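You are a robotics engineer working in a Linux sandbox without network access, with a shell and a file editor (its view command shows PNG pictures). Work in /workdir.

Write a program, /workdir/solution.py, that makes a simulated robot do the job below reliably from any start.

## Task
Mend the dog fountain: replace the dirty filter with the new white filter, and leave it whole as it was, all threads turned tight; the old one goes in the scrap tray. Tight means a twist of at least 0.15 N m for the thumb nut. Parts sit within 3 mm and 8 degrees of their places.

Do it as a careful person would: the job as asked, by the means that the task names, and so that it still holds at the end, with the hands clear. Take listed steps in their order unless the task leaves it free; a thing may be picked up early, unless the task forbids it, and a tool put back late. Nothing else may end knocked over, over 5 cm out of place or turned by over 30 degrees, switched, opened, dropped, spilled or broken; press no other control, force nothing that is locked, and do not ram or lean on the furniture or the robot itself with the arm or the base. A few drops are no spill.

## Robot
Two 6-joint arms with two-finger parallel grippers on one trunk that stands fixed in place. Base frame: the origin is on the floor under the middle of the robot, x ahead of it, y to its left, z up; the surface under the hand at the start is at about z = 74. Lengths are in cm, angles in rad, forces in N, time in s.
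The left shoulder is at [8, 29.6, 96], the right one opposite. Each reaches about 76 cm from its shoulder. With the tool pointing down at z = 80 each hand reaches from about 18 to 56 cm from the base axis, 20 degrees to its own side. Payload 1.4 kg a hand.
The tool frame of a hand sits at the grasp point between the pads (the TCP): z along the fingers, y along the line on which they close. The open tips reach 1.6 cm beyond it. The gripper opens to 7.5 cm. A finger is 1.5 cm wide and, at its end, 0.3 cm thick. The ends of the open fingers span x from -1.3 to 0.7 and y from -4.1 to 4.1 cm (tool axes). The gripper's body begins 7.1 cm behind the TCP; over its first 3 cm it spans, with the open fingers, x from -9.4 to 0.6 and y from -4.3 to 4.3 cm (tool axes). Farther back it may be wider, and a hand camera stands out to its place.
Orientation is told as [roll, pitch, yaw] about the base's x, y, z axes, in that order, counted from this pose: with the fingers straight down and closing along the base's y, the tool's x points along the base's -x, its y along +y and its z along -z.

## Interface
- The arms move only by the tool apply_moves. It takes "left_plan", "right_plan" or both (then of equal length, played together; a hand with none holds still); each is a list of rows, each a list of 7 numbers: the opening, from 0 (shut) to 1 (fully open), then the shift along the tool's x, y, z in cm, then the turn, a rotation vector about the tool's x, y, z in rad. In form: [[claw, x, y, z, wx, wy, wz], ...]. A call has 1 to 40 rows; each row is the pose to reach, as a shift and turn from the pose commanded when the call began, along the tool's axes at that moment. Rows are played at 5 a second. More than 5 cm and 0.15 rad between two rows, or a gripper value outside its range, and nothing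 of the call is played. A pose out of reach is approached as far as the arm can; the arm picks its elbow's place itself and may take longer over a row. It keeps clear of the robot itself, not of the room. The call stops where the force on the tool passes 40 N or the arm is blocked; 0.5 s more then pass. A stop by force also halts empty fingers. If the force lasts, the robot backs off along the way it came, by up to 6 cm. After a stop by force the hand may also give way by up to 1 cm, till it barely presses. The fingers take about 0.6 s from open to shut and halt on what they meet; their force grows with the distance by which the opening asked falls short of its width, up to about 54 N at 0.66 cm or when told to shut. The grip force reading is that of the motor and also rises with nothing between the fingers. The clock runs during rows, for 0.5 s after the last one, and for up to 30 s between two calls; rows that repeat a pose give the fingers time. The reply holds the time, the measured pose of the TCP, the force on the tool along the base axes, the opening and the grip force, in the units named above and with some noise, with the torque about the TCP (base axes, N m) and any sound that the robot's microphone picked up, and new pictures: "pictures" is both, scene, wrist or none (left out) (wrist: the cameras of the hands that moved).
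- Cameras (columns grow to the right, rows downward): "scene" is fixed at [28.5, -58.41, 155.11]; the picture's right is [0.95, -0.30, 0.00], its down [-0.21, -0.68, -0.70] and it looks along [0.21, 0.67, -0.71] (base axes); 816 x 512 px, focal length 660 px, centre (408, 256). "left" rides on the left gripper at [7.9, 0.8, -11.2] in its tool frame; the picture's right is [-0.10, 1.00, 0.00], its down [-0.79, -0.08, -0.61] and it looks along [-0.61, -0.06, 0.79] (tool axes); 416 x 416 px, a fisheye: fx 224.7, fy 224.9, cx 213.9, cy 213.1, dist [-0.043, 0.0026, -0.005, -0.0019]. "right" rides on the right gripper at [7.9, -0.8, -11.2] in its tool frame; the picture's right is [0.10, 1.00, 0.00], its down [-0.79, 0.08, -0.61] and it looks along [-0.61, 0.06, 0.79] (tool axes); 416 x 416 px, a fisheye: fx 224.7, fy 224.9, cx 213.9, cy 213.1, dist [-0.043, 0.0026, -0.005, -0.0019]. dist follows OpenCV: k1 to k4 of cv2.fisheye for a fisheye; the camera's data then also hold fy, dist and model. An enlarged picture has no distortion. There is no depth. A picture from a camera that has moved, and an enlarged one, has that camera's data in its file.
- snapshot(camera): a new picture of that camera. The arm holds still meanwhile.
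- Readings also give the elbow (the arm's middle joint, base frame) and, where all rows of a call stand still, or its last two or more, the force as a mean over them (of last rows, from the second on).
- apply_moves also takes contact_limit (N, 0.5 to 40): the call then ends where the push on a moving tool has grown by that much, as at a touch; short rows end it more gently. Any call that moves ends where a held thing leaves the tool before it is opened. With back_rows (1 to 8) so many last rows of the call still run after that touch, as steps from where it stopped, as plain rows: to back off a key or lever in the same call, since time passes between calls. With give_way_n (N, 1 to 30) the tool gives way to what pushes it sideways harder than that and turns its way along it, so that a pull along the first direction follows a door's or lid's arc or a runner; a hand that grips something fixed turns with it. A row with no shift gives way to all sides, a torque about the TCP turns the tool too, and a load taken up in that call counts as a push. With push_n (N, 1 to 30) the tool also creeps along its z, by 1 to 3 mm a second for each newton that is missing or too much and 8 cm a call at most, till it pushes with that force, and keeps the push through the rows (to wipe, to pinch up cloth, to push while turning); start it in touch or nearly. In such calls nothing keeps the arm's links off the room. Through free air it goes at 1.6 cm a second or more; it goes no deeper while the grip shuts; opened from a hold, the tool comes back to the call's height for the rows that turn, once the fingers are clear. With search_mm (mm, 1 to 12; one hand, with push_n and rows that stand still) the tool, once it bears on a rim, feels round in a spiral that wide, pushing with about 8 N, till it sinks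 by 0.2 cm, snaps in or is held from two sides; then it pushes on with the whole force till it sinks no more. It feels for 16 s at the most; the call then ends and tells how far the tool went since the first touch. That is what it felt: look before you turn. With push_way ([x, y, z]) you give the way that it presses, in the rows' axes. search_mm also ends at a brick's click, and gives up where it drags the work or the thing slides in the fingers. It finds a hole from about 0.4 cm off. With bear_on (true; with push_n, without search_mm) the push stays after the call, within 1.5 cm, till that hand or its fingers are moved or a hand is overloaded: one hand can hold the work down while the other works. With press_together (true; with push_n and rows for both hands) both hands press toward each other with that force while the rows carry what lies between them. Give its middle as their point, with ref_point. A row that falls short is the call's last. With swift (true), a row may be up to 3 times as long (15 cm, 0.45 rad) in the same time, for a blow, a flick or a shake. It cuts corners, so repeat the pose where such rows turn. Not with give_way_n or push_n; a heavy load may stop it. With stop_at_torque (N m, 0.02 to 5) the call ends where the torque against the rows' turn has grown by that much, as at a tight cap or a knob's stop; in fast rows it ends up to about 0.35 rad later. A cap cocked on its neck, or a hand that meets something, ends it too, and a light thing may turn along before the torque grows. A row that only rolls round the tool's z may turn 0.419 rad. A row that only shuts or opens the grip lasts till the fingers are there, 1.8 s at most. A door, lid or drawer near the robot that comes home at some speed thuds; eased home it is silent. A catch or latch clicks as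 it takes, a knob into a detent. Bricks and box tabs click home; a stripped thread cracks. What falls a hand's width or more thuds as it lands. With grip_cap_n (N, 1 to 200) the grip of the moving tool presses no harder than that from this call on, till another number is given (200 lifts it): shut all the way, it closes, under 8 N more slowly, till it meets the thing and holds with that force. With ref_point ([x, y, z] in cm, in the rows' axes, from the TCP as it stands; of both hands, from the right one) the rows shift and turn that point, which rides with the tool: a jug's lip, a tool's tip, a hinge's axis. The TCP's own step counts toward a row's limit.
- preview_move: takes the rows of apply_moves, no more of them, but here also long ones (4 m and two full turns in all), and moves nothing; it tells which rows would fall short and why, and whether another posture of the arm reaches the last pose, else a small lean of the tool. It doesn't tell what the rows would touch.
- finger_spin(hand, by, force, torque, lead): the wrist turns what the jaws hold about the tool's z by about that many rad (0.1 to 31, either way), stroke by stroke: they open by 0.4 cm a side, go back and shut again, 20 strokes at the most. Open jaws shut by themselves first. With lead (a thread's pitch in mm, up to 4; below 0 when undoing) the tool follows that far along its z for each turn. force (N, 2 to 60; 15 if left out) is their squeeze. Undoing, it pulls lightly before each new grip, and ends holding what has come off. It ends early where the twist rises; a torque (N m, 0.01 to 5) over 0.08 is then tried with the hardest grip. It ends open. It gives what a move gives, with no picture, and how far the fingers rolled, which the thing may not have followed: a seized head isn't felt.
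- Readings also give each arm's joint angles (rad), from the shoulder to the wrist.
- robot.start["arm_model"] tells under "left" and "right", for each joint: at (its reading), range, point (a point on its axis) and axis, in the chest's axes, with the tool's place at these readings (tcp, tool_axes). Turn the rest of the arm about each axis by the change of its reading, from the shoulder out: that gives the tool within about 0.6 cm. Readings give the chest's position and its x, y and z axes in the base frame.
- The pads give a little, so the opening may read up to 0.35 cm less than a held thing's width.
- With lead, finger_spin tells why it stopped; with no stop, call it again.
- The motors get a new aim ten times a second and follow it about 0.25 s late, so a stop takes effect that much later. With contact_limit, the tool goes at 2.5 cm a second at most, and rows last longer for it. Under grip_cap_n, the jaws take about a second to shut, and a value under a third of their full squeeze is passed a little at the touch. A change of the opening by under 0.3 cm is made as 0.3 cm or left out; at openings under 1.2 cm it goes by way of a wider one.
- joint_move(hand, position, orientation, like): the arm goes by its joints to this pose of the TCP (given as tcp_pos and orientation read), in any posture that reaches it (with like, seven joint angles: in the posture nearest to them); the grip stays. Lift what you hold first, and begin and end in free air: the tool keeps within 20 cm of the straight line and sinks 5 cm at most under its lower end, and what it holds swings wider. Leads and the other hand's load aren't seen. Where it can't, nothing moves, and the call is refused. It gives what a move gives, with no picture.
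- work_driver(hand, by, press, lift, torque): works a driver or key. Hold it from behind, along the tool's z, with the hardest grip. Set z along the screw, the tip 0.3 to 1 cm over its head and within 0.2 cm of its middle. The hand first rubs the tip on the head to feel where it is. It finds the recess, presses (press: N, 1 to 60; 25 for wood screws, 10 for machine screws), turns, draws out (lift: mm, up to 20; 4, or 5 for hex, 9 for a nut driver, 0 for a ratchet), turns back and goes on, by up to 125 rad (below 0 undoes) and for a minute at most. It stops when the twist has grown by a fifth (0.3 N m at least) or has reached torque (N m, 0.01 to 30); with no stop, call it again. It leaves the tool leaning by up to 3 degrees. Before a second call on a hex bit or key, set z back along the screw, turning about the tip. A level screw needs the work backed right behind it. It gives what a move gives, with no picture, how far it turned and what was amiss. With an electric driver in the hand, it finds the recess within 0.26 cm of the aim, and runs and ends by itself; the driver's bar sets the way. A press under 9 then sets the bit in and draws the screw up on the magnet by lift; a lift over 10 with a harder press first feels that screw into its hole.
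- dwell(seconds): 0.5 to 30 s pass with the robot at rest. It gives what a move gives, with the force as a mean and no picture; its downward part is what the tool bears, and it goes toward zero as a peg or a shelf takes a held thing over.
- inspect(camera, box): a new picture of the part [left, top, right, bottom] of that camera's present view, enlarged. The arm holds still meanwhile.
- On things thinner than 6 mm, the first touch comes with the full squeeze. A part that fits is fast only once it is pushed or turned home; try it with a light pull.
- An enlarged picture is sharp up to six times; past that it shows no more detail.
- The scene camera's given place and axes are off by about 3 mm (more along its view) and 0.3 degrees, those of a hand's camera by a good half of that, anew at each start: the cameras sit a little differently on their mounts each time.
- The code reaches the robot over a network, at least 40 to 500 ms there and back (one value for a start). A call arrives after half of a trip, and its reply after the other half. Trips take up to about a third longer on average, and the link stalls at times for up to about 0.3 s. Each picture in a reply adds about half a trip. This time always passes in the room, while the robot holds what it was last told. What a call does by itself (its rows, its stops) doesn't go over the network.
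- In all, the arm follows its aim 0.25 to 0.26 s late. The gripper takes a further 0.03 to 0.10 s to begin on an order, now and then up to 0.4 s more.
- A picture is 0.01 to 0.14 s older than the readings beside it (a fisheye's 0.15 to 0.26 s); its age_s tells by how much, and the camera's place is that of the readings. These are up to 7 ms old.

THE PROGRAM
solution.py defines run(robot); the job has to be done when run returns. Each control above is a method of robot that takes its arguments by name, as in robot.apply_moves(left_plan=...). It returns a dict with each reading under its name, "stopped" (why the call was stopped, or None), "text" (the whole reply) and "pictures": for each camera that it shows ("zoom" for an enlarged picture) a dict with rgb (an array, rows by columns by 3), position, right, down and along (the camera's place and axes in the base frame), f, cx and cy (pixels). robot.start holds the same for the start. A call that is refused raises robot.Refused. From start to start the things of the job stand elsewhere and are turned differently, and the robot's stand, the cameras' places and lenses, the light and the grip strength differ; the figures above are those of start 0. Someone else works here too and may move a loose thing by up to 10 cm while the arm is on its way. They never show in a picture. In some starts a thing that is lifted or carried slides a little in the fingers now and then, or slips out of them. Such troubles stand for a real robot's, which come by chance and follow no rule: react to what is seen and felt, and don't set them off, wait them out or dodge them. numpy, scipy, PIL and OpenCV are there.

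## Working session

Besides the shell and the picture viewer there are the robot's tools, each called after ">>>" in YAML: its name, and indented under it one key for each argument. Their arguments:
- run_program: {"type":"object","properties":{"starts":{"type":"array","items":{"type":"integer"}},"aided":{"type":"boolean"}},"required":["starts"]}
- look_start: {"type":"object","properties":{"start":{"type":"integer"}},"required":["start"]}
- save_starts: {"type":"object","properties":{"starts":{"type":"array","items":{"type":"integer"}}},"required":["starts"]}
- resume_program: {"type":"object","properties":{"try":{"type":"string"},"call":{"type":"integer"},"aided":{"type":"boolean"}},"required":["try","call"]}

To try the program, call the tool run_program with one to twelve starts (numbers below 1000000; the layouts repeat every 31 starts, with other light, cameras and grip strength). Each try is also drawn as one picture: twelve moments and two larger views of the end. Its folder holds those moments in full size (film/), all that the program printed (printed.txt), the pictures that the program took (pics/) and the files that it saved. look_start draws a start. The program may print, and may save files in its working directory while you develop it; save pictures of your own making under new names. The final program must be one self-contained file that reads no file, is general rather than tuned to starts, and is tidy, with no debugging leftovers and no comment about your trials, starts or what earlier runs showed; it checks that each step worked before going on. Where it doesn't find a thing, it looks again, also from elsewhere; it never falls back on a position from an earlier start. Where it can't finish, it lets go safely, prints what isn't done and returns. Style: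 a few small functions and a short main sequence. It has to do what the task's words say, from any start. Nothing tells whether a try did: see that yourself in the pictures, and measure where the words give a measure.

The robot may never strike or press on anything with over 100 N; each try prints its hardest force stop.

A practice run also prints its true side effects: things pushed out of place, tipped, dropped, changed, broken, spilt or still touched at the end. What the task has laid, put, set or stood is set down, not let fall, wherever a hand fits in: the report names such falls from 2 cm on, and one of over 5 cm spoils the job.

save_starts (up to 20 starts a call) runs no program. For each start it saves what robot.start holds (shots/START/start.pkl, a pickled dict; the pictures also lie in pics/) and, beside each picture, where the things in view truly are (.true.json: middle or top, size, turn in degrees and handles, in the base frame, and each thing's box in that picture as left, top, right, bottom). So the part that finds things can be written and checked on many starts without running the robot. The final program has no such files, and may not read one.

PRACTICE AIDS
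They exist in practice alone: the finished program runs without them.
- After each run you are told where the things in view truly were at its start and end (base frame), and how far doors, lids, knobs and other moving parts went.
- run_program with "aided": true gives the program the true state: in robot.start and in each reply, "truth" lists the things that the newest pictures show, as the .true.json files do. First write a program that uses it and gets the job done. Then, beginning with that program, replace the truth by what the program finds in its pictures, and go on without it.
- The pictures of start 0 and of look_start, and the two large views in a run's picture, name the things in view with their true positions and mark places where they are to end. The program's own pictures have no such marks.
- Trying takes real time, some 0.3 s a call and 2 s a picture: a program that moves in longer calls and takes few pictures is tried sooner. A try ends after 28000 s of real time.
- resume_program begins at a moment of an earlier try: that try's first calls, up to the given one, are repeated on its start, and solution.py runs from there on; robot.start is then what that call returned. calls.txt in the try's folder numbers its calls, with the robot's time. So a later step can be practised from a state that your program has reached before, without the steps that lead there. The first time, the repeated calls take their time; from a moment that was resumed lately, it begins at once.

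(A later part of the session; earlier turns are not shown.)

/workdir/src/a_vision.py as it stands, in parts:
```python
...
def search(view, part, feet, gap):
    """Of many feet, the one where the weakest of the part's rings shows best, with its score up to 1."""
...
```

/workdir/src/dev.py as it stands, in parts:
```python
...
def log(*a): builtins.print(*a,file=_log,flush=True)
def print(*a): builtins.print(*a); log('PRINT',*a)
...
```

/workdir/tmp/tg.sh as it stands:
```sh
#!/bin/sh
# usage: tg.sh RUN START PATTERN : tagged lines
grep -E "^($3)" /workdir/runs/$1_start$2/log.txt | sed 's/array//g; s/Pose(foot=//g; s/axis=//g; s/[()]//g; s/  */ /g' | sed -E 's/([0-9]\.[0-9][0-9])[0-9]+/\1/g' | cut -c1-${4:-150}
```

>>> run_program:
  starts: [1,21,29,18,5,22]
  aided: true

```text
start 1: the program ran to its end; ended at 855 s after 546 calls; force stops 0; side effects: none; picture: runs/027_start1/film.png
truly, at the start (base frame, cm): fountain tub middle [52.5, 17.8, 80.3], turned -134.0 degrees; white filter middle [45.5, -5.3, 75.5], turned -163.0 degrees; steel drinking tray middle [52.5, 17.8, 82.7], turned -134.0 degrees; fountain spout middle [52.5, 17.8, 86.1], turned -134.0 degrees; scrap top [65.8, -8.5, 74.4], turned -62.0 degrees; china owl middle [53.5, -6.0, 78.6], turned -79.0 degrees; china duck middle [41.5, 51.9, 77.6], turned -86.0 degrees
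truly, at the end (base frame, cm): fountain tub middle [47.0, 19.1, 80.3], turned -117.0 degrees; white filter middle [45.5, -5.3, 75.5], turned -163.0 degrees; steel drinking tray middle [58.9, 44.2, 75.7], turned -98.0 degrees; thumb nut middle [34.8, 44.6, 74.7], turned 168.0 degrees; fountain spout middle [36.7, 34.8, 75.5], turned -111.0 degrees; dirty filter middle [36.1, 4.3, 75.5], turned -144.0 degrees; scrap top [65.8, -8.5, 74.4], turned -62.0 degrees; scrap tray middle [65.8, -8.5, 75.5], turned -62.0 degrees; china owl middle [53.5, -6.0, 78.6], turned -79.0 degrees; china duck middle [41.5, 51.9, 77.6], turned -86.0 degrees; fountain leaflet middle [87.4, 22.9, 87.3], turned -95.0 degrees
bench, *arguments)
  File "solution.py", line 1100, in scrap_old_filter
    spot = see_scrap_tray(bench, seen[-1])
  File "solution.py", line 1080, in see_scrap_tray
    arm.travel(np.r_[guess[:2], TABLE + 15], arm.reaching(guess, swing))
    ~~~~~~~~~~^^^^^^^^^^^^^^^^^^^^^^^^^^^^^^^^^^^^^^^^^^^^^^^^^^^^^^^^^^
  File "solution.py", line 545, in travel
    self.move(place, axes, within)
    ~~~~~~~~~^^^^^^^^^^^^^^^^^^^^^
  File "solution.py", line 534, in move
    raise Trouble(f'the {self.hand} hand does not get where it should')
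<run_path>.Trouble: the right hand does not get where it should

start 21: the program ran to its end; ended at 1586 s after 1025 calls; force stops 0; side effects: none; picture: runs/027_start21/film.png
truly, at the start (base frame, cm): fountain tub middle [56.1, 19.4, 80.3], turned -59.0 degrees; white filter middle [45.6, -19.6, 75.5], turned 135.0 degrees; steel drinking tray middle [56.1, 19.4, 82.7], turned -59.0 degrees; fountain spout middle [56.1, 19.4, 86.1], turned -59.0 degrees; scrap top [61.1, -20.4, 74.4], turned -117.0 degrees; china owl middle [53.5, -6.0, 78.6], turned -79.0 degrees; china duck middle [41.5, 51.9, 77.6], turned -86.0 degrees; scrap tray middle [61.1, -20.4, 75.5], turned -117.0 degrees
truly, at the end (base frame, cm): fountain tub middle [55.3, 19.7, 80.3], turned -44.0 degrees; steel drinking tray middle [55.4, 19.7, 82.7], turned -63.0 degrees; fountain spout middle [55.3, 19.7, 86.1], turned -61.0 degrees; dirty filter middle [61.8, -21.1, 75.9], turned -125.0 degrees; scrap top [61.1, -20.4, 74.4], turned -117.0 degrees; china duck middle [41.5, 51.9, 77.6], turned -86.0 degrees

start 29: the program ran to its end; ended at 678 s after 428 calls; force stops 0; side effects: none; picture: runs/027_start29/film.png
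truly, at the start (base frame, cm): fountain tub middle [53.5, 37.0, 80.3], turned -33.0 degrees; white filter middle [35.7, 21.8, 75.5], turned 0.0 degrees; steel drinking tray middle [53.5, 37.0, 82.7], turned -33.0 degrees; fountain spout middle [53.5, 37.0, 86.1], turned -33.0 degrees; scrap top [40.6, -10.5, 74.4], turned -83.0 degrees; scrap tray middle [40.6, -10.5, 75.5], turned -83.0 degrees; china owl middle [48.5, 4.0, 78.6], turned -79.0 degrees; china duck middle [36.5, 62.0, 77.6], turned -86.0 degrees
truly, at the end (base frame, cm): fountain tub middle [48.8, 26.8, 80.3], turned 105.0 degrees; white filter middle [36.6, 10.9, 75.5], turned -17.0 degrees; steel drinking tray middle [57.8, 51.5, 75.7], turned -7.0 degrees; thumb nut middle [48.8, 26.8, 82.1], turned 80.0 degrees; fountain spout middle [34.4, 41.4, 75.5], turned -8.0 degrees; dirty filter middle [48.7, 26.8, 79.1], turned -46.0 degrees; scrap top [40.6, -10.5, 74.4], turned -83.0 degrees; china owl middle [48.5, 4.0, 78.6], turned -79.0 degrees; fountain leaflet middle [82.7, 32.3, 87.3], turned -97.0 degrees; china duck middle [36.5, 62.0, 77.6], turned -86.0 degrees; scrap tray middle [40.6, -10.5, 75.5], turned -83.0 degrees
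pt(bench, remove, part)
    ~~~~~~~^^^^^^^^^^^^^^^^^^^^^
  File "solution.py", line 1151, in attempt
    return step(bench, *arguments)
  File "solution.py", line 1070, in remove
    take_off(bench, part, spot)
    ~~~~~~~~^^^^^^^^^^^^^^^^^^^
  File "solution.py", line 1013, in take_off
    unscrew_nut(bench)
    ~~~~~~~~~~~^^^^^^^
  File "solution.py", line 977, in unscrew_nut
    grip_nut(arm, middle, STROKE / 2)
    ~~~~~~~~^^^^^^^^^^^^^^^^^^^^^^^^^
  File "solution.py", line 970, in grip_nut
    raise Trouble('the thumb nut was not caught')
<run_path>.Trouble: the thumb nut was not caught

start 18: the program ran to its end; ended at 1651 s after 1013 calls; force stops 0; side effects: none; picture: runs/027_start18/film.png
truly, at the start (base frame, cm): fountain tub middle [56.0, 13.3, 80.3], turned -27.0 degrees; white filter middle [41.6, -5.4, 75.5], turned -81.0 degrees; steel drinking tray middle [56.0, 13.3, 82.7], turned -27.0 degrees; fountain spout middle [56.0, 13.3, 86.1], turned -27.0 degrees; scrap top [47.4, -26.4, 74.4], turned -83.0 degrees; china duck middle [41.5, 46.9, 77.6], turned -86.0 degrees; china owl middle [53.5, -11.0, 78.6], turned -79.0 degrees; scrap tray middle [47.4, -26.4, 75.5], turned -83.0 degrees
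truly, at the end (base frame, cm): fountain tub middle [55.0, 13.6, 80.3], turned -89.0 degrees; steel drinking tray middle [55.0, 13.6, 82.7], turned -29.0 degrees; fountain spout middle [55.0, 13.6, 86.1], turned -29.0 degrees; dirty filter middle [46.9, -25.5, 75.9], turned -95.0 degrees; scrap top [47.5, -25.5, 74.4], turned -83.0 degrees; china duck middle [41.5, 46.9, 77.6], turned -86.0 degrees; scrap tray middle [47.5, -25.5, 75.5], turned -83.0 degrees; china owl middle [53.5, -11.0, 78.6], turned -79.0 degrees

start 5: the program ran to its end; ended at 1483 s after 962 calls; force stops 0; side effects: none; picture: runs/027_start5/film.png
truly, at the start (base frame, cm): fountain tub middle [48.8, 36.9, 80.3], turned -121.0 degrees; white filter middle [38.0, 15.6, 75.5], turned 145.0 degrees; steel drinking tray middle [48.8, 36.9, 82.7], turned -121.0 degrees; fountain spout middle [48.8, 36.9, 86.1], turned -121.0 degrees; scrap top [55.0, -4.7, 74.4], turned -121.0 degrees; scrap tray middle [55.0, -4.7, 75.5], turned -121.0 degrees; china duck middle [36.5, 67.0, 77.6], turned -86.0 degrees; china owl middle [48.5, 9.0, 78.6], turned -79.0 degrees
truly, at the end (base frame, cm): fountain tub middle [48.0, 37.0, 80.3], turned 168.0 degrees; steel drinking tray middle [47.9, 37.0, 82.7], turned -109.0 degrees; fountain spout middle [48.0, 37.0, 86.1], turned -121.0 degrees; dirty filter middle [55.3, -5.0, 75.9], turned 26.0 degrees; scrap top [55.0, -4.7, 74.4], turned -121.0 degrees; china owl middle [48.5, 9.0, 78.6], turned -79.0 degrees; china duck middle [36.5, 67.0, 77.6], turned -86.0 degrees

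start 22: the program ran to its end; ended at 1696 s after 925 calls; force stops 0; side effects: none; picture: runs/027_start22/film.png
truly, at the start (base frame, cm): fountain tub middle [51.3, 30.3, 80.3], turned -108.0 degrees; white filter middle [56.9, 12.7, 75.5], turned -58.0 degrees; steel drinking tray middle [51.3, 30.3, 82.7], turned -108.0 degrees; fountain spout middle [51.3, 30.3, 86.1], turned -108.0 degrees; scrap top [43.3, -9.0, 74.4], turned -96.0 degrees; scrap tray middle [43.3, -9.0, 75.5], turned -96.0 degrees; china owl middle [48.5, 4.0, 78.6], turned -79.0 degrees; china duck middle [36.5, 62.0, 77.6], turned -86.0 degrees
truly, at the end (base frame, cm): fountain tub middle [50.3, 30.5, 80.3], turned -120.0 degrees; steel drinking tray middle [50.4, 30.5, 82.7], turned -111.0 degrees; fountain spout middle [50.3, 30.5, 86.1], turned -108.0 degrees; dirty filter middle [43.4, -9.1, 75.9], turned 166.0 degrees; scrap top [43.3, -9.0, 74.4], turned -96.0 degrees; scrap tray middle [43.3, -9.0, 75.5], turned -96.0 degrees; china owl middle [48.5, 4.0, 78.6], turned -79.0 degrees
```

```bash
cd /workdir/tmp && for s in 1 21 29 18 5 22; do echo "== $s: $(grep FOUNTAIN ../runs/027_start$s/log.txt | awk '{print $(NF-1)}' | uniq | tr '\n' ' ')"; ./tg.sh 027 $s 'TROUBLE|SCRAP' 110; done; grep -n -m1 'unscrew_nut/grip_nut' ../runs/027_start29/log.txt | cut -c1-20
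```

```text
== 1: y-134 y-135 y-117 
SCRAP [68.09 -9.82 74. ] [67.19 -7.04 74. ] [65.8, -8.5, 74.4] 14.99
SCRAP [67.19 -7.04 74. ] [68.25 -9.81 74. ] [65.8, -8.5, 74.4] -59.99
SCRAP [68.25 -9.81 74. ] [67.39 -6.94 74. ] [65.8, -8.5, 74.4] 14.99
TROUBLE the scrap tray is not to be seen
SCRAP [68.27 -9.82 74. ] [67.39 -7.07 74. ] [65.8, -8.5, 74.4] 14.99
TROUBLE the right hand does not get where it should
SCRAP [ 68.16 -10.08 74. ] [67.57 -6.82 74. ] [65.8, -8.5, 74.4] 14.99
TROUBLE the right hand does not get where it should
== 21: y-59 y-27 y-43 y-44 
SCRAP [ 61. -22.25 74. ] [ 62.42 -21.2 74. ] [61.1, -20.4, 74.4] -45.0
SCRAP [ 62.42 -21.2 74.4 ] [ 62.3 -20.79 74. ] [61.1, -20.4, 74.4] -29.99
SCRAPPED [ 62.54, -21.08, 73.29], [0., 0., 1.] old [61.8, -21.1] z74.4 y-125 t0
== 29: y-33 y105 
TROUBLE the thumb nut was not caught
TROUBLE the thumb nut was not caught
TROUBLE the thumb nut was not caught
== 18: y-27 y-28 y-36 y-90 y-89 
SCRAP [ 49.31 -26.74 74. ] [ 48.16 -26.48 74. ] [47.4, -26.4, 74.4] 0.0
TROUBLE the dirty filter is no longer where it was seen
SCRAP [ 49.32 -26.8 74. ] [ 48.16 -26.4 74. ] [47.4, -26.4, 74.4] 0.0
TROUBLE the dirty filter is no longer where it was seen
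SCRAP [ 49.29 -26.69 74. ] [ 48.2 -26.46 74. ] [47.4, -26.4, 74.4] 0.0
SCRAP [ 48.2 -26.46 74.4 ] [ 48.14 -26.28 74. ] [47.4, -26.4, 74.4] 0.0
SCRAPPED [ 47.54, -25.38, 73.9 ], [0., 0., 1.] old [46.9, -25.5] z74.4 y-95 t0
== 5: y-121 y-176 y-175 y167 y168 
SCRAP [55.36 -6.2 74. ] [55.03 -4.32 74. ] [55.0, -4.7, 74.4] -45.0
SCRAP [55.03 -4.32 74.4 ] [55.33 -4.1 74. ] [55.0, -4.7, 74.4] -59.99
SCRAPPED [55.93, -4.13, 72.8 ], [-0., 0., 1.] old [55.3, -5.0] z74.4 y26 t0
== 22: y-108 y-109 y-106 y-121 y-120 
SCRAP [ 43. -10.54 74. ] [43.85 -8.89 74. ] [43.3, -9.0, 74.4] -29.99
SCRAP [43.85 -8.89 74.4 ] [43.95 -9.01 74. ] [43.3, -9.0, 74.4] -29.99
SCRAPPED [43.89, -8.67, 73.61], [ 0., -0., 1.] old [43.4, -9.1] z74.4 y166 t0
226:  #268 t410 l un
```

```bash
cd /workdir/tmp && grep -E 'unscrew_nut/roll|straddle_nut/move|FOUNT|TROUB|grip_nut/set_claw.* w [0-5]' ../runs/027_start29/log.txt | sed -n '/straddle/,/TROUB/p' | head -48 | sed 's/  */ /g; s/ t[0-9]* \([lr]\) / /; s/ [a-z_]*\/[a-z_]*\// /' | cut -c1-110
```

```text
 #242 move [47.94 29.41 83.95] [ 0.3 -24.5 -0.6] F [-0.4 -0.7 2.6] Tz 0.07 w 6.47 
 #243 move [48.21 29.3 83.95] [ 0.3 -0.7 -0.9] F [-6.2 -0.3 0.2] Tz -0.04 w 6.47 
 #244 move [47.84 29.32 83.79] [ 0.3 -0.1 -0.9] F [3.9 0.7 0.5] Tz 0.01 w 6.47 
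FOUNTAIN left [47.64 29.4 74. ] [0.29 4.43 0. ] 0.36 tub [47.2, 29.3] z74.0 y-33 t0
 #247 move [47.88 29.33 84.06] [ 0.5 0.1 -0.6] F [-5.6 -0.1 -0.2] Tz 0.03 w 6.47 
 #248 move [47.75 29.35 83.82] [ 0.4 0.3 -0.6] F [ 1.4 -0.4 0.7] Tz 0.05 w 6.47 
FOUNTAIN left [47.66 29.45 74. ] [0.25 4.51 0. ] 0.41 tub [47.2, 29.3] z74.0 y-33 t0
 #251 move [47.87 29.36 83.88] [ 0.4 0.1 -0.6] F [-7.1 -1.2 -0.1] Tz 0.02 w 6.47 
 #252 move [47.82 29.35 83.76] [ 0.4 0.2 -0.6] F [ 0.1 -0.9 1. ] Tz 0.04 w 6.47 
 #253 move [47.71 29.51 83.51] [ 0.4 0.3 -0.5] F [ 2.5 -0.3 1.3] Tz 0.03 w 6.47 
 #264 move [47.96 29.38 82.31] [ 0.3 -0.4 -0.6] F [-3.4 1.1 0. ] Tz 0.01 w 4.37 
 #265 move [47.94 29.4 82.32] [ 0.3 -0.4 -0.6] F [ 3.3 -0.4 0.5] Tz 0.05 w 4.37 
 #266 move [47.4 29.45 82.01] [ 0.3 0.5 -0.6] F [ 6.5 -0.4 -0.9] Tz 0.04 w 4.37 
 #267 move [47.56 29.47 82.1 ] [ 0.4 0.2 -0.6] F [-2. -0.7 -1.7] Tz 0.04 w 4.37 
 #270 set_claw [47.68 29.57 82.2 ] [ -0.2 0.4 -100.8] F [ 3.4 -0.5 0.1] Tz 0.06 w 3.17 
 #272 roll [48.66 28.72 82.34] [-1.9 2. 98.7] F [ 7.7 -1.6 6. ] Tz -0.12 w 3.2 
 #276 set_claw [48.32 29.46 82.28] [ 1.3 0.8 -101.1] F [ 1.1 0.3 -0.1] Tz 0.03 w 3.22 
 #278 roll [47.61 29.48 82.13] [ 0.2 -0.4 97.4] F [0.2 1.2 7.9] Tz -0.06 w 3.2 
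 #282 set_claw [47.9 29.56 82.23] [ 0.3 0.5 -100.7] F [1.1 0.7 0.2] Tz 0.01 w 3.43 
 #284 roll [47.86 29. 82.15] [-0.6 1.2 97.8] F [ 1.7 -1.1 6.2] Tz -0.06 w 3.43 
 #288 set_claw [48.15 29.45 82.24] [ 0.9 0.4 -100.9] F [ 5.8 -0.3 0.8] Tz 0.04 w 3.33 
 #290 roll [48.59 28.79 82.37] [-1.6 2. 99. ] F [6.8 1.2 6.1] Tz -0.13 w 3.28 
 #294 set_claw [48.47 29.39 82.27] [ 1.5 0.4 -101.1] F [ 7.8 -1.3 0.4] Tz 0.06 w 3.2 
 #296 roll [47.51 29.14 82.16] [ 0.3 0.7 96.9] F [-0.8 -0.5 7. ] Tz -0.08 w 3.2 
 #300 set_claw [47.88 29.57 82.15] [ 0.3 0.7 -100.6] F [-4.6 1.9 0.7] Tz 0.04 w 3.41 
 #302 roll [49.13 28.8 82.47] [-2.9 2.3 99.3] F [8.2 0.4 6.6] Tz -0.11 w 3.38 
 #306 set_claw [48.17 29.25 82.26] [ 0.8 0.1 -101.2] F [ 2.6 -1.1 1.1] Tz -0.04 w 3.2 
 #308 roll [47.35 29.5 82.13] [ 0.7 -0.2 97. ] F [-0.6 -0.7 5.7] Tz -0.07 w 3.2 
 #312 set_claw [47.88 29.48 82.19] [ 0.1 0.3 -100.7] F [ 1.3 -0.4 -0.5] Tz 0.02 w 3.41 
 #314 roll [48.65 28.83 82.31] [-1.7 2. 98.9] F [6.2 0. 2.6] Tz -0.11 w 3.43 
 #318 set_claw [48.13 29.31 82.4 ] [ 0.6 0.1 -101. ] F [ 1.5 -0.7 3.1] Tz -0.01 w 3.77 
 #320 roll [46.58 28.17 82.28] [ 2.3 2.9 95.9] F [ 0.4 -3. 7.3] Tz -0.18 w 3.77 
 #324 set_claw [47.09 29.41 81.97] [ -1.5 -0.4 -100.4] F [ 5. -1.3 -0.3] Tz -0.03 w 3.17 
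 #326 roll [48.78 29.3 82.18] [-2.2 0.7 99.2] F [6.7 1.3 4.4] Tz -0.19 w 3.15 
 #330 set_claw [49.42 29.82 82.85] [ 3.6 2.2 -101.3] F [7.6 1.3 4.6] Tz 0.11 w 0.99 
TROUBLE the thumb nut was not caught
 #352 move [49.34 26.49 84.01] [ -0.6 -25. -4. ] F [0.1 0.2 2.7] Tz 0.01 w 6.5 
 #353 move [49.79 26.43 84.06] [-0.2 -0.7 -4.7] F [-7.9 1.1 -0.9] Tz 0.01 w 6.5 
 #354 move [49.36 26.48 83.77] [-0.2 0.1 -4.8] F [ 4.3 -1.4 0.7] Tz -0.01 w 6.5 
FOUNTAIN left [49.28 26.46 74. ] [-0.66 4.24 0. ] 0.30 tub [48.8, 26.8] z74.0 y105 t0
 #357 move [49.4 26.52 84.13] [ 0.5 0.2 -4.7] F [-6.3 0.5 0. ] Tz -0.02 w 6.5 
 #358 move [49.49 26.44 84.08] [ 0.5 0.1 -4.8] F [-0.7 -0.3 2. ] Tz 0.01 w 6.5 
 #359 move [49.36 26.48 83.79] [ 0.5 0.2 -4.8] F [1.1 0.3 1.1] Tz 0.03 w 6.5 
FOUNTAIN left [49.27 26.48 74. ] [-0.47 4.46 0. ] 0.33 tub [48.8, 26.8] z74.0 y105 t0
 #362 move [49.46 26.49 83.87] [ 0.4 0.3 -4.7] F [-6.5 0.1 0.1] Tz 0.02 w 6.5 
 #363 move [49.46 26.46 83.82] [ 0.4 0.3 -4.7] F [ 0.3 -0.5 1.2] Tz 0.0 w 6.5 
 #364 move [49.18 26.46 83.36] [ 0.4 0.7 -4.7] F [ 5.5 -0.7 0.1] Tz -0.02 w 6.5 
 #365 move [49.18 26.51 83.29] [ 0.4 0.6 -4.6] F [-0.1 -0.6 -2. ] Tz 0.0 w 6.5 
```

```bash
cd /workdir/tmp && cat > st.py <<'E'
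import sys,re,glob,numpy as np
for d in sys.argv[1:]:
    tub=None; out={'unscrew':[], 'tighten':[]}; g=None
    for l in open('/workdir/runs/%s/log.txt'%d):
        if l.startswith('FOUNTAIN left'): tub=np.array(re.search(r'\[(.*?)\]',l).group(1).split(),float)[:2]; sk=re.findall(r'\[(.*?)\]',l)[1]
        m=re.match(r'\s+#(\d+) t\d+ l (\S+) \[(.*?)\] \[(.*?)\] F \[(.*?)\] Tz (\S+) w (\S+)',l)
        if not m: continue
        p=np.array(m.group(3).split(),float)[:2]; k=m.group(2)
        u=(tub-[6,30])/np.linalg.norm(tub-[6,30]) if tub is not None else None
        if k.endswith('grip_nut/set_claw') and float(m.group(7))<5: g=p
        for n in out:
            if k.endswith(n+'_nut/roll'):
                R=np.array([u,[-u[1],u[0]]]); a=R@(g-tub)*10; b=R@(p-tub)*10; out[n].append('%d,%d>%d,%d'%(*a.round(),*b.round()))
    print(d,sk)
    for n in out: print('  ',n[0],' '.join(out[n][:15]))
E
python3 st.py 024_start0 024_start7 025_start14 027_start18 027_start5 027_start22 027_start21
```

```text
024_start0  0.69 -3.75  0.  
   u -4,2>0,1 -2,2>0,0 -2,3>1,0 -2,1>1,0 -2,2>1,0 -2,2>1,-1 -2,1>0,1 -2,2>1,2 -2,1>1,2 -1,2>1,2 -2,1>1,3 -2,1>1,3 -2,1>1,3 -2,1>1,2
   t -1,0>-3,8 -1,0>-2,5 -1,1>-3,2 -1,0>-3,6 -1,0>-2,5 -1,-1>-3,4 -1,-1>-3,5 -1,-1>-2,7 -1,-1>-3,7 -1,0>-3,5 -1,-1>-1,5
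024_start7 -0.57  0.42  0.  
   u 0,0>6,-6 4,-1>2,-7 3,0>0,-4 2,-1>-1,-3 2,-1>-2,-5 0,-2>-3,-4 0,-1>0,-7 2,-2>-1,-7 2,-2>-1,-7 1,-2>-1,-4 0,-2>-2,-5 1,-2>2,-8 3,-2>0,-8 2,-2>-1,-8
   t -4,-1>-6,2 -6,-1>3,5 -1,0>4,0 -2,-1>1,-2 -2,-2>2,-1 -2,-1>1,-2 -3,-2>1,-2 -2,-1>-5,2 -8,-2>-1,2 -4,-1>0,-1 -4,-1>1,-1 -3,-1>-2,0
025_start14 1.44 1.06 0.  
   u -4,0>0,6 -3,1>1,6 -3,1>2,5 -3,2>2,6 -2,0>1,3 -2,1>3,0 -2,-1>2,5 -2,1>3,5 -2,0>2,8 -2,1>3,9 -1,1>3,5 -2,0>2,7 -2,0>3,6 -2,0>3,7
   t -1,0>-2,5 0,2>0,5 2,1>-1,3 2,0>-2,4 1,1>-3,4 0,0>-4,4 -1,1>-5,3 -1,0>-2,6 2,1>-2,1 1,0>-3,2 -1,1>-1,5
027_start18 3.2 0.5 0. 
   u -4,0>1,-2 -2,0>2,0 -3,0>1,3 -3,3>2,1 -2,0>2,5 -2,2>2,6 -2,2>2,5 -2,2>3,6 -2,2>3,5 -2,2>3,6 -2,2>3,6 -1,2>3,5 -2,2>3,5 -1,3>3,4
   t -1,1>-1,4 0,2>-4,1 0,1>3,3 0,1>-6,2 -2,1>4,3 1,1>-4,-1 0,0>-2,3 0,1>0,2 2,1>-2,2 -1,2>-2,1 1,0>-3,1 -2,1>-2,1
027_start5 -0.41  2.92  0.  
   u -3,-1>-2,3 -2,0>0,3 -1,1>1,0 0,1>1,0 0,0>2,-1 1,0>3,-1 1,2>10,-1 5,1>7,0 4,0>7,-1 5,0>8,-3 4,-1>5,-1 4,0>7,-2 4,-1>-1,-1 -1,0>6,-1
   t -2,0>-1,2 0,1>3,0 1,2>0,-2 0,1>-1,-1 -1,2>0,1 1,0>6,2 5,-1>4,1 3,0>2,0 1,0>4,2 2,1>2,2 1,2>4,1
027_start22 -1.02  1.98  0.  
   u -1,-1>-1,-6 1,-1>-3,-3 -1,-2>-3,-4 -1,-3>-3,-2 0,-2>-4,-3 -1,-2>0,-8 1,-2>-2,-5 0,-2>3,-6 4,-2>-4,-6 -2,-2>0,-5 1,-3>-2,-4 0,-3>-2,-5 0,-3>-3,-3 -1,-2>-4,-4
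   t -4,0>0,-2 -3,-1>3,0 -1,1>3,-3 -2,0>1,-3 -2,-1>3,-1 -2,-1>3,1 -1,0>2,-1 -2,-2>2,0 -1,1>2,-1 -2,0>1,-2 -2,-1>2,-1
027_start21 0.   1.28 0.  
   u -1,0>3,-6 3,0>5,-6 3,0>1,-6 1,-2>-1,-4 -1,-2>7,-6 6,0>7,-7 5,0>5,-6 3,0>2,-6 2,-1>0,-6 0,-2>-1,-4 -1,-1>3,-7 2,-1>2,-6 1,-2>0,-4 0,-2>-1,-5
   t -3,0>-5,5 -1,-1>0,0 -2,1>2,1 0,0>1,-2 -1,0>2,1 0,-1>2,1 0,0>2,-2 0,-1>1,0 -1,-1>2,1 1,0>3,0 1,0>3,1
```

```bash
cd /workdir && wc -l src/*.py && cat src/a_vision.py
```

```text
  340 src/a_vision.py
  236 src/b_arm.py
  596 src/c_job.py
   51 src/dev.py
    0 src/none.py
   60 src/t1.py
   15 src/t2.py
   59 src/t3.py
   79 src/t4.py
   20 src/t5.py
   10 src/t6.py
    5 src/t7.py
 1471 total
"""Changes the filter of the dog fountain.

Every part of the fountain is round, so a part is modelled as a few rings about one axis and
is found by fitting those rings to the edges in a picture. The left hand does the work, leaning
outward for reach; the right hand holds the fountain down and serves the scrap tray.
Lengths are in cm, angles in rad, forces in N.
"""
from collections import namedtuple
from copy import copy
from functools import cached_property

import cv2
import numpy as np
from scipy.ndimage import map_coordinates
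from scipy.optimize import least_squares
from scipy.spatial.transform import Rotation

UP = np.array([0.0, 0.0, 1.0])
TABLE = 74.0

# A ring's height counts from the part's foot. Its sign is +1 where the inside is the brighter side
# in the given shade, -1 where it is the darker one, 0 for either; arc is the half that is seen.
Ring = namedtuple('Ring', 'radius height shade sign arc')
Part = namedtuple('Part', 'name radius height width grip_height seat rings')
Pose = namedtuple('Pose', 'foot axis')

FILTER_HOLE = Ring(0.98, 3.0, 'red', -1, 'all')
SPOUT = Part('spout', 2.3, 3.05, 4.4, 3.0, 10.55,
             [Ring(2.27, 2.95, 'white', 0, 'far'), Ring(2.3, 2.78, 'white', 0, 'near'),
              Ring(0.23, 2.8, 'white', -1, 'all')])
TRAY = Part('drinking tray', 10.4, 3.5, 3.1, 3.15, 7.0, [Ring(10.4, 1.15, 'white', 1, 'all')])
NUT = Part('thumb nut', 1.75, 1.35, 3.3, 1.4, 6.6,
           [Ring(1.71, 1.22, 'blue', 0, 'far'), Ring(1.73, 0.06, 'blue', 0, 'near'), Ring(0.76, 1.35, 'red', -1, 'all')])
NUT_ON_FILTER = NUT._replace(rings=[Ring(1.73, 0.06, 'red', -1, 'near')])
OLD_FILTER = Part('dirty filter', 2.55, 3.0, 4.8, 2.3, 3.6,
                  [Ring(2.55, 2.78, 'red', 1, 'near'), Ring(2.55, 0.2, 'red', -1, 'near'), FILTER_HOLE])
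NEW_FILTER = Part('white filter', 2.55, 3.0, 4.8, 2.3, 3.6,
                  [Ring(2.55, 3.0, 'white', 1, 'far'), Ring(2.55, 2.78, 'white', 1, 'near'), FILTER_HOLE])
TUB = Part('tub', 10.0, 12.6, 20.0, 0.0, 0.0, [Ring(10.0, 7.8, 'blue', 1, 'all')])
HOLE_RADIUS, HOLE_HEIGHT, HOLE_COUNT = 8.18, 0.2, 36
FINGER_ROW = 200
CELL = 0.5
GRID = np.stack(np.meshgrid(np.arange(16, 76, CELL), np.arange(-50, 80, CELL), [TABLE], indexing='ij'), -1)[:, :, 0]


class Trouble(Exception):
    """A step did not work."""


def unit(v):
    return v / np.linalg.norm(v, axis=-1, keepdims=True)


def apart(a, b):
    """The level distance between points."""
    return np.linalg.norm(a[..., :2] - b[..., :2], axis=-1)


def turn(rotvec):
    return Rotation.from_rotvec(rotvec).as_matrix()


def righting(axis):
    """The shortest turn that sets an axis upright, as a rotation vector."""
    return np.cross(axis, UP) / np.sinc(np.arccos(min(axis[2], 1.0)) / np.pi)


def circle(axis, angles):
    """Unit vectors round an axis."""
    first = unit(np.cross([0.0, 1.0, 0.0], axis))
    return np.cos(angles)[:, None] * first + np.sin(angles)[:, None] * np.cross(axis, first)


def leaning(slope):
    return unit(np.array([slope[0], slope[1], 1.0]))


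class View:
    """A picture with the place and the axes of its camera."""

    def __init__(self, picture, position=None, axes=None):
        self.rgb = picture['rgb'].astype(np.float32)
        self.position = np.array(picture['position'] if position is None else position, float)
        self.axes = np.array([picture[k] for k in ('right', 'down', 'along')] if axes is None else axes, float)
        self.focal = np.array([picture['f'], picture.get('fy', picture['f'])])
        self.centre = np.array([picture['cx'], picture['cy']]) - 0.5
        self.dist = picture.get('dist')

    def bend(self, angle):
        return 1 + sum(k * angle ** (2 * i + 2) for i, k in enumerate(self.dist))

    def project(self, points):
        c = (points - self.position) @ self.axes.T
        if self.dist is None:
            scale = 1 / np.maximum(c[..., 2], 1e-3)
        else:
            off = np.hypot(c[..., 0], c[..., 1]) + 1e-9
            angle = np.minimum(np.arctan2(off, c[..., 2]), 1.4)
            scale = angle * self.bend(angle) / off
        return c[..., :2] * scale[..., None] * self.focal + self.centre

    def rays(self, pixels):
        xy = (pixels - self.centre) / self.focal
        off = np.linalg.norm(xy, axis=-1, keepdims=True) + 1e-9
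        angle = np.arctan(off)
        for _ in range(0 if self.dist is None else 8):
            angle = off / self.bend(angle)
        return np.concatenate([xy / off * np.sin(angle), np.cos(angle)], -1) @ self.axes

    def on_plane(self, pixels, point, normal=UP):
        rays = self.rays(pixels)
        return self.position + rays * ((point - self.position) @ normal / np.minimum(rays @ normal, -1e-3))[..., None]

    @cached_property
    def shades(self):
        """Brightness and colour on a logarithmic scale."""
        red, _, blue = np.moveaxis(np.log(cv2.GaussianBlur(self.rgb, (0, 0), 0.7) + 25), 2, 0)
        return {'white': np.minimum(red, blue), 'red': red, 'blue': blue - red}

    def ring_points(self, ring, pose, count):
        """Points of the visible arc of a ring, as their outward directions."""
        outward = circle(pose.axis, np.linspace(0, 2 * np.pi, count, endpoint=False))
        sight = self.position - pose.foot
        facing = outward @ unit(sight - pose.axis * (sight @ pose.axis))
        return outward[{'all': facing > -2, 'near': facing > 0.3, 'far': facing < 0.1}[ring.arc]]


def sample(image, pixels):
    return map_coordinates(image, [pixels[..., 1], pixels[..., 0]], order=1, cval=np.nan)


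def around(point, span, step):
    """A level grid of points about a point."""
    offsets = np.arange(-span, span + 1e-6, step)
    return point + np.stack(np.meshgrid(offsets, offsets, [0.0]), -1).reshape(-1, 3)


def search(view, part, feet, gap):
    """Of many feet, the one where the weakest of the part's rings shows best, with its score up to 1."""
    scores = []
    for ring in part.rings:
        outward = view.ring_points(ring, Pose(feet.mean(0), UP), 24)
        half = min(gap, 0.7 * ring.radius)
        inner, outer = (sample(view.shades[ring.shade], view.project(feet[:, None] + ring.height * UP + r * outward))
                        for r in (ring.radius - half, ring.radius + half))
        contrast = np.nan_to_num(inner - outer)
        scores.append(np.clip(contrast * ring.sign if ring.sign else abs(contrast), -0.3, 0.3).mean(1) / 0.3)
    score = (np.min(scores, 0) + np.mean(scores, 0)) / 2
    return feet[score.argmax()], score.max()


def ring_edges(view, part, pose, reach):
    """For points of the part's rings: the point, and the nearest strong edge across the ring."""
    found, total = [], 0
    for ring in part.rings:
        image, outward = view.shades[ring.shade], view.ring_points(ring, pose, 120 if ring.radius > 0.5 else 24)
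        points = pose.foot + ring.height * pose.axis + ring.radius * outward
        pixels = view.project(points)
        across = unit(view.project(points + 0.01 * np.cross(pose.axis, outward)) - pixels)[:, ::-1] * [1, -1]
        across *= np.sign(((view.project(points + 0.01 * outward) - pixels) * across).sum(1))[:, None]
        scale = view.focal[0] / np.linalg.norm(pose.foot - view.position)
        length = max(2.0, min(reach, ring.radius) * scale)
        steps = np.arange(-length, length + 0.5, 0.5)
        line = pixels[:, None] + steps[:, None] * across[:, None]
        fall = np.nan_to_num(sample(image, line - across[:, None]) - sample(image, line + across[:, None]))
        fall = fall * ring.sign if ring.sign else abs(fall)
        best = (fall * np.exp(-(steps / length) ** 2)).argmax(1).clip(1, len(steps) - 2)
        low, mid, high = (fall[np.arange(len(best)), best + k] for k in (-1, 0, 1))
        shift = steps[best] + 0.25 * np.clip((high - low) / np.maximum(2 * mid - low - high, 1e-6), -1, 1)
        keep = mid > 0.04
        total += np.isfinite(sample(image, pixels)).sum()
        rows = np.column_stack([outward * ring.radius, np.full(len(best), ring.height), across,
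                                pixels + shift[:, None] * across])
        found.append(rows[keep])
    return np.vstack(found), max(total, 1)


def fit_rings(view, part, guess, reach=0.5, tilt=1e-3, rise=0.3):
    """Refines a pose by the edges of its rings; gives it with the share of the rings that fit."""
    pose, start = guess, np.r_[guess.foot, guess.axis[:2] / guess.axis[2]]
    x, scale = start, view.focal[0] / np.linalg.norm(guess.foot - view.position)
    for length in (reach, 0.6 * reach, 0.2, 0.12, 0.08):
        edges, total = ring_edges(view, part, pose, length)
        if len(edges) < 12:
            return guess, 0.0
        former, soft = pose.axis, max(0.6, 0.25 * length * scale)

        def misfit(x):
            axis = leaning(x[3:])
            points = x[:3] + edges[:, :3] @ turn(np.cross(former, axis)).T + edges[:, 3:4] * axis
            error = ((view.project(points) - edges[:, 6:8]) * edges[:, 4:6]).sum(1) / soft
            error = np.sign(error) * np.sqrt(np.log1p(error ** 2))
            return np.r_[error, (x - start) / [0.5, 0.5, rise, tilt, tilt]]

        result = least_squares(misfit, x, x_scale=[1, 1, 1, 0.1, 0.1], max_nfev=25)
        x = result.x
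        pose = Pose(x[:3], leaning(x[3:]))
    return pose, (abs(result.fun[:-5]) < 1.1).sum() / total


def dark_dots(view, size):
    """The middles of the small dark spots on a bright ground."""
    grey = view.rgb.mean(2)
    kernel = cv2.getStructuringElement(cv2.MORPH_ELLIPSE, (size, size))
    ground = cv2.morphologyEx(grey, cv2.MORPH_CLOSE, kernel)
    depth = (ground - grey) / (ground + 20)
    _, labels, stats, _ = cv2.connectedComponentsWithStats((depth > 0.22).astype(np.uint8))
    dots = []
    for label, (x, y, w, h, area) in enumerate(stats[1:], 1):
        if area >= max(2, 0.5 * w * h) and max(w, h) < min(size, 3 * min(w, h) + 2):
            rows, cols = np.nonzero(labels[y:y + h, x:x + w] == label)
            weight = depth[rows + y, cols + x] - 0.2
            dots.append([x + cols @ weight / weight.sum(), y + rows @ weight / weight.sum()])
    return np.array(dots).reshape(-1, 2)


def fit_holes(view, guess, span=2.0):
    """The pose of the drinking tray from its ring of holes, or None."""
    scale = view.focal[0] / np.linalg.norm(guess.foot - view.position)
    dots = dark_dots(view, 2 * int(0.5 * scale + 2) + 1)
    grid, trials = around(np.zeros(3), span, 0.25), []
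    for rise in np.arange(-1.5, 1.6, 0.5):
        middle = guess.foot + (HOLE_HEIGHT + rise) * guess.axis
        gap = np.linalg.norm(view.on_plane(dots, middle, guess.axis) - (middle + grid)[:, None], axis=2) - HOLE_RADIUS
        votes = np.exp(-(gap / 0.3) ** 2).sum(1)
        trials.append((votes.max(), middle + grid[votes.argmax()], abs(gap[votes.argmax()]) < 0.9))
    _, middle, near = max(trials, key=lambda trial: trial[0])
    if near.sum() < 10:
        return None
    dots = dots[near]

    def spokes(x):
        return view.on_plane(dots, x[:3], leaning(x[3:5])) - x[:3]

    def holes(x):
        angles = x[5] + np.arange(HOLE_COUNT) * 2 * np.pi / HOLE_COUNT
        return view.project(x[:3] + HOLE_RADIUS * circle(leaning(x[3:5]), angles))

    start = np.r_[middle, guess.axis[:2] / guess.axis[2]]
    x = least_squares(lambda x: np.r_[np.linalg.norm(spokes(x), axis=1) - HOLE_RADIUS, 0.3 * (x - start)[3:]],
                      start, loss='cauchy', f_scale=0.1).x
    east, north = circle(leaning(x[3:]), np.array([0, np.pi / 2])) @ spokes(x).T
    x = np.r_[x, np.angle(np.exp(1j * HOLE_COUNT * np.arctan2(north, east)).sum()) / HOLE_COUNT]
    for soft in (2.0, 1.0, 0.4):
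        match = np.linalg.norm(dots[:, None] - holes(x), axis=2).argmin(1)
        x = least_squares(lambda x: (holes(x)[match] - dots).ravel(), x, loss='cauchy', f_scale=soft).x
    good = (np.linalg.norm(holes(x)[match] - dots, axis=1) < 0.8).sum()
    if good < max(10, 0.6 * len(dots)):
        return None
    axis = leaning(x[3:5])
    return Pose(x[:3] - HOLE_HEIGHT * axis, axis)


def fingertip(red, pixel, zoom=6, half=16):
    """The pixel of a dark fingertip that points up in the picture, near a guess, or None."""
    warp = np.array([[zoom, 0, zoom * (half - pixel[0])], [0, zoom, zoom * (half - pixel[1])]])
    patch = cv2.warpAffine(red, warp, (2 * half * zoom, 2 * half * zoom), flags=cv2.INTER_CUBIC)
    dark, light = np.percentile(patch[-4 * zoom:], 10), np.median(patch[:8 * zoom])
    _, labels, stats, _ = cv2.connectedComponentsWithStats((patch < (dark + light) / 2).astype(np.uint8))
    if light < 1.6 * dark + 10 or len(stats) < 2:
        return None
    finger = 1 + stats[1:, cv2.CC_STAT_AREA].argmax()
    top = stats[finger, cv2.CC_STAT_TOP]
    cols = np.nonzero(labels[top:top + 3 * zoom] == finger)[1]
    if top < 4 * zoom or np.ptp(cols) > 7 * zoom:
        return None
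    return pixel + np.array([cols.mean(), top]) / zoom - half


def from_above(view, height=0.0):
    """A view laid out on the table's grid: how far it differs from the table in two hues and in brightness."""
    pixels = view.project(GRID + height * UP).astype(np.float32)
    rgb = cv2.remap(cv2.GaussianBlur(view.rgb, (0, 0), 1.0), pixels[..., 0], pixels[..., 1], cv2.INTER_LINEAR)
    red, green, blue = np.moveaxis(np.log(rgb + 6), 2, 0)
    colour = np.dstack([red - green, green - blue, green])
    wood = (red - blue > 0.3) & (GRID[..., 0] > 30) & (pixels[..., 1] < FINGER_ROW)
    return colour - (np.median(colour[wood], axis=0) if wood.any() else 9.0), pixels


def depth_in(mask):
    """How far each cell of a mask lies from its border."""
    return CELL * cv2.distanceTransform(np.pad(mask, 1).astype(np.uint8), cv2.DIST_L2, 5)[1:-1, 1:-1]


def largest(mask):
    count, labels, stats, _ = cv2.connectedComponentsWithStats(mask.astype(np.uint8))
    return labels == 1 + stats[1:, cv2.CC_STAT_AREA].argmax() if count > 1 else mask


class Ground:
    """A map of the table top and of what stands on it."""

    SLACK = 1.5

    def __init__(self, views):
        self.views, rooms = views, []
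        for view in views:
            colour = from_above(view)[0]
            other = (abs(colour[..., 0]) > 0.06) | (abs(colour[..., 1]) > 0.085) | (colour[..., 2] < -0.7)
            rooms.append(depth_in(cv2.medianBlur(other.astype(np.uint8), 3) == 0))
        bare = largest(np.max(rooms, axis=0) > self.SLACK)
        if not bare.any():
            raise Trouble('the table is not to be seen')
        hull = cv2.convexHull(cv2.findNonZero(bare.astype(np.uint8)))
        table = cv2.fillConvexPoly(np.zeros(bare.shape, np.uint8), hull, 1) > 0
        self.edge = depth_in(table) + self.SLACK * table
        self.taken = ~bare & (self.edge > 2 + self.SLACK)

    def changed(self, point, radius, taken):
        """The map with a round patch taken or set free."""
        other = copy(self)
        other.taken = np.where(apart(GRID, point) < radius + self.SLACK, taken, self.taken)
        return other

    def room(self, points):
        """How far points lie from the nearest thing."""
        distances = CELL * cv2.distanceTransform((~self.taken).astype(np.uint8), cv2.DIST_L2, 5)
        cells = np.moveaxis((points - GRID[0, 0])[..., :2] / CELL, -1, 0)
        return map_coordinates(distances, cells, order=1, mode='nearest') + self.SLACK

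    def headroom(self, points, yaw):
        """The room to spare for the wrist and the camera, which hang behind a hand that reaches down to points."""
        back = -np.stack([np.cos(yaw), np.sin(yaw), 0 * yaw], -1)
        return np.min([self.room(points + step * back) for step in (9, 12, 15)], axis=0) - 4.5


def find_scrap_tray(view, within):
    """The middle of the dark tray among some cells of the grid, or None."""
    colour, pixels = from_above(view, 1.6)
    dark = (colour[..., 2] < -0.45) & (colour[..., 0] < -0.1) & (colour[..., 1] < -0.18) & (colour[..., :2].sum(-1) > -0.9)
    dark &= (abs(pixels - 208) < 200).all(-1) & (np.linalg.norm(pixels - 208, axis=-1) < 225)
    dark = cv2.morphologyEx(dark.astype(np.uint8), cv2.MORPH_CLOSE, np.ones((3, 3))) > 0
    cores = depth_in(dark) > 3.0
    count, labels = cv2.connectedComponents(cores.astype(np.uint8))
    for label in range(1, count):
        cells = labels == label
        _, sides, _ = cv2.minAreaRect(GRID[cells][:, :2].astype(np.float32))
        if within[cells].all() and 3 < min(sides) and max(sides) < 13:
            return GRID[cells].mean(0)
    return None
```

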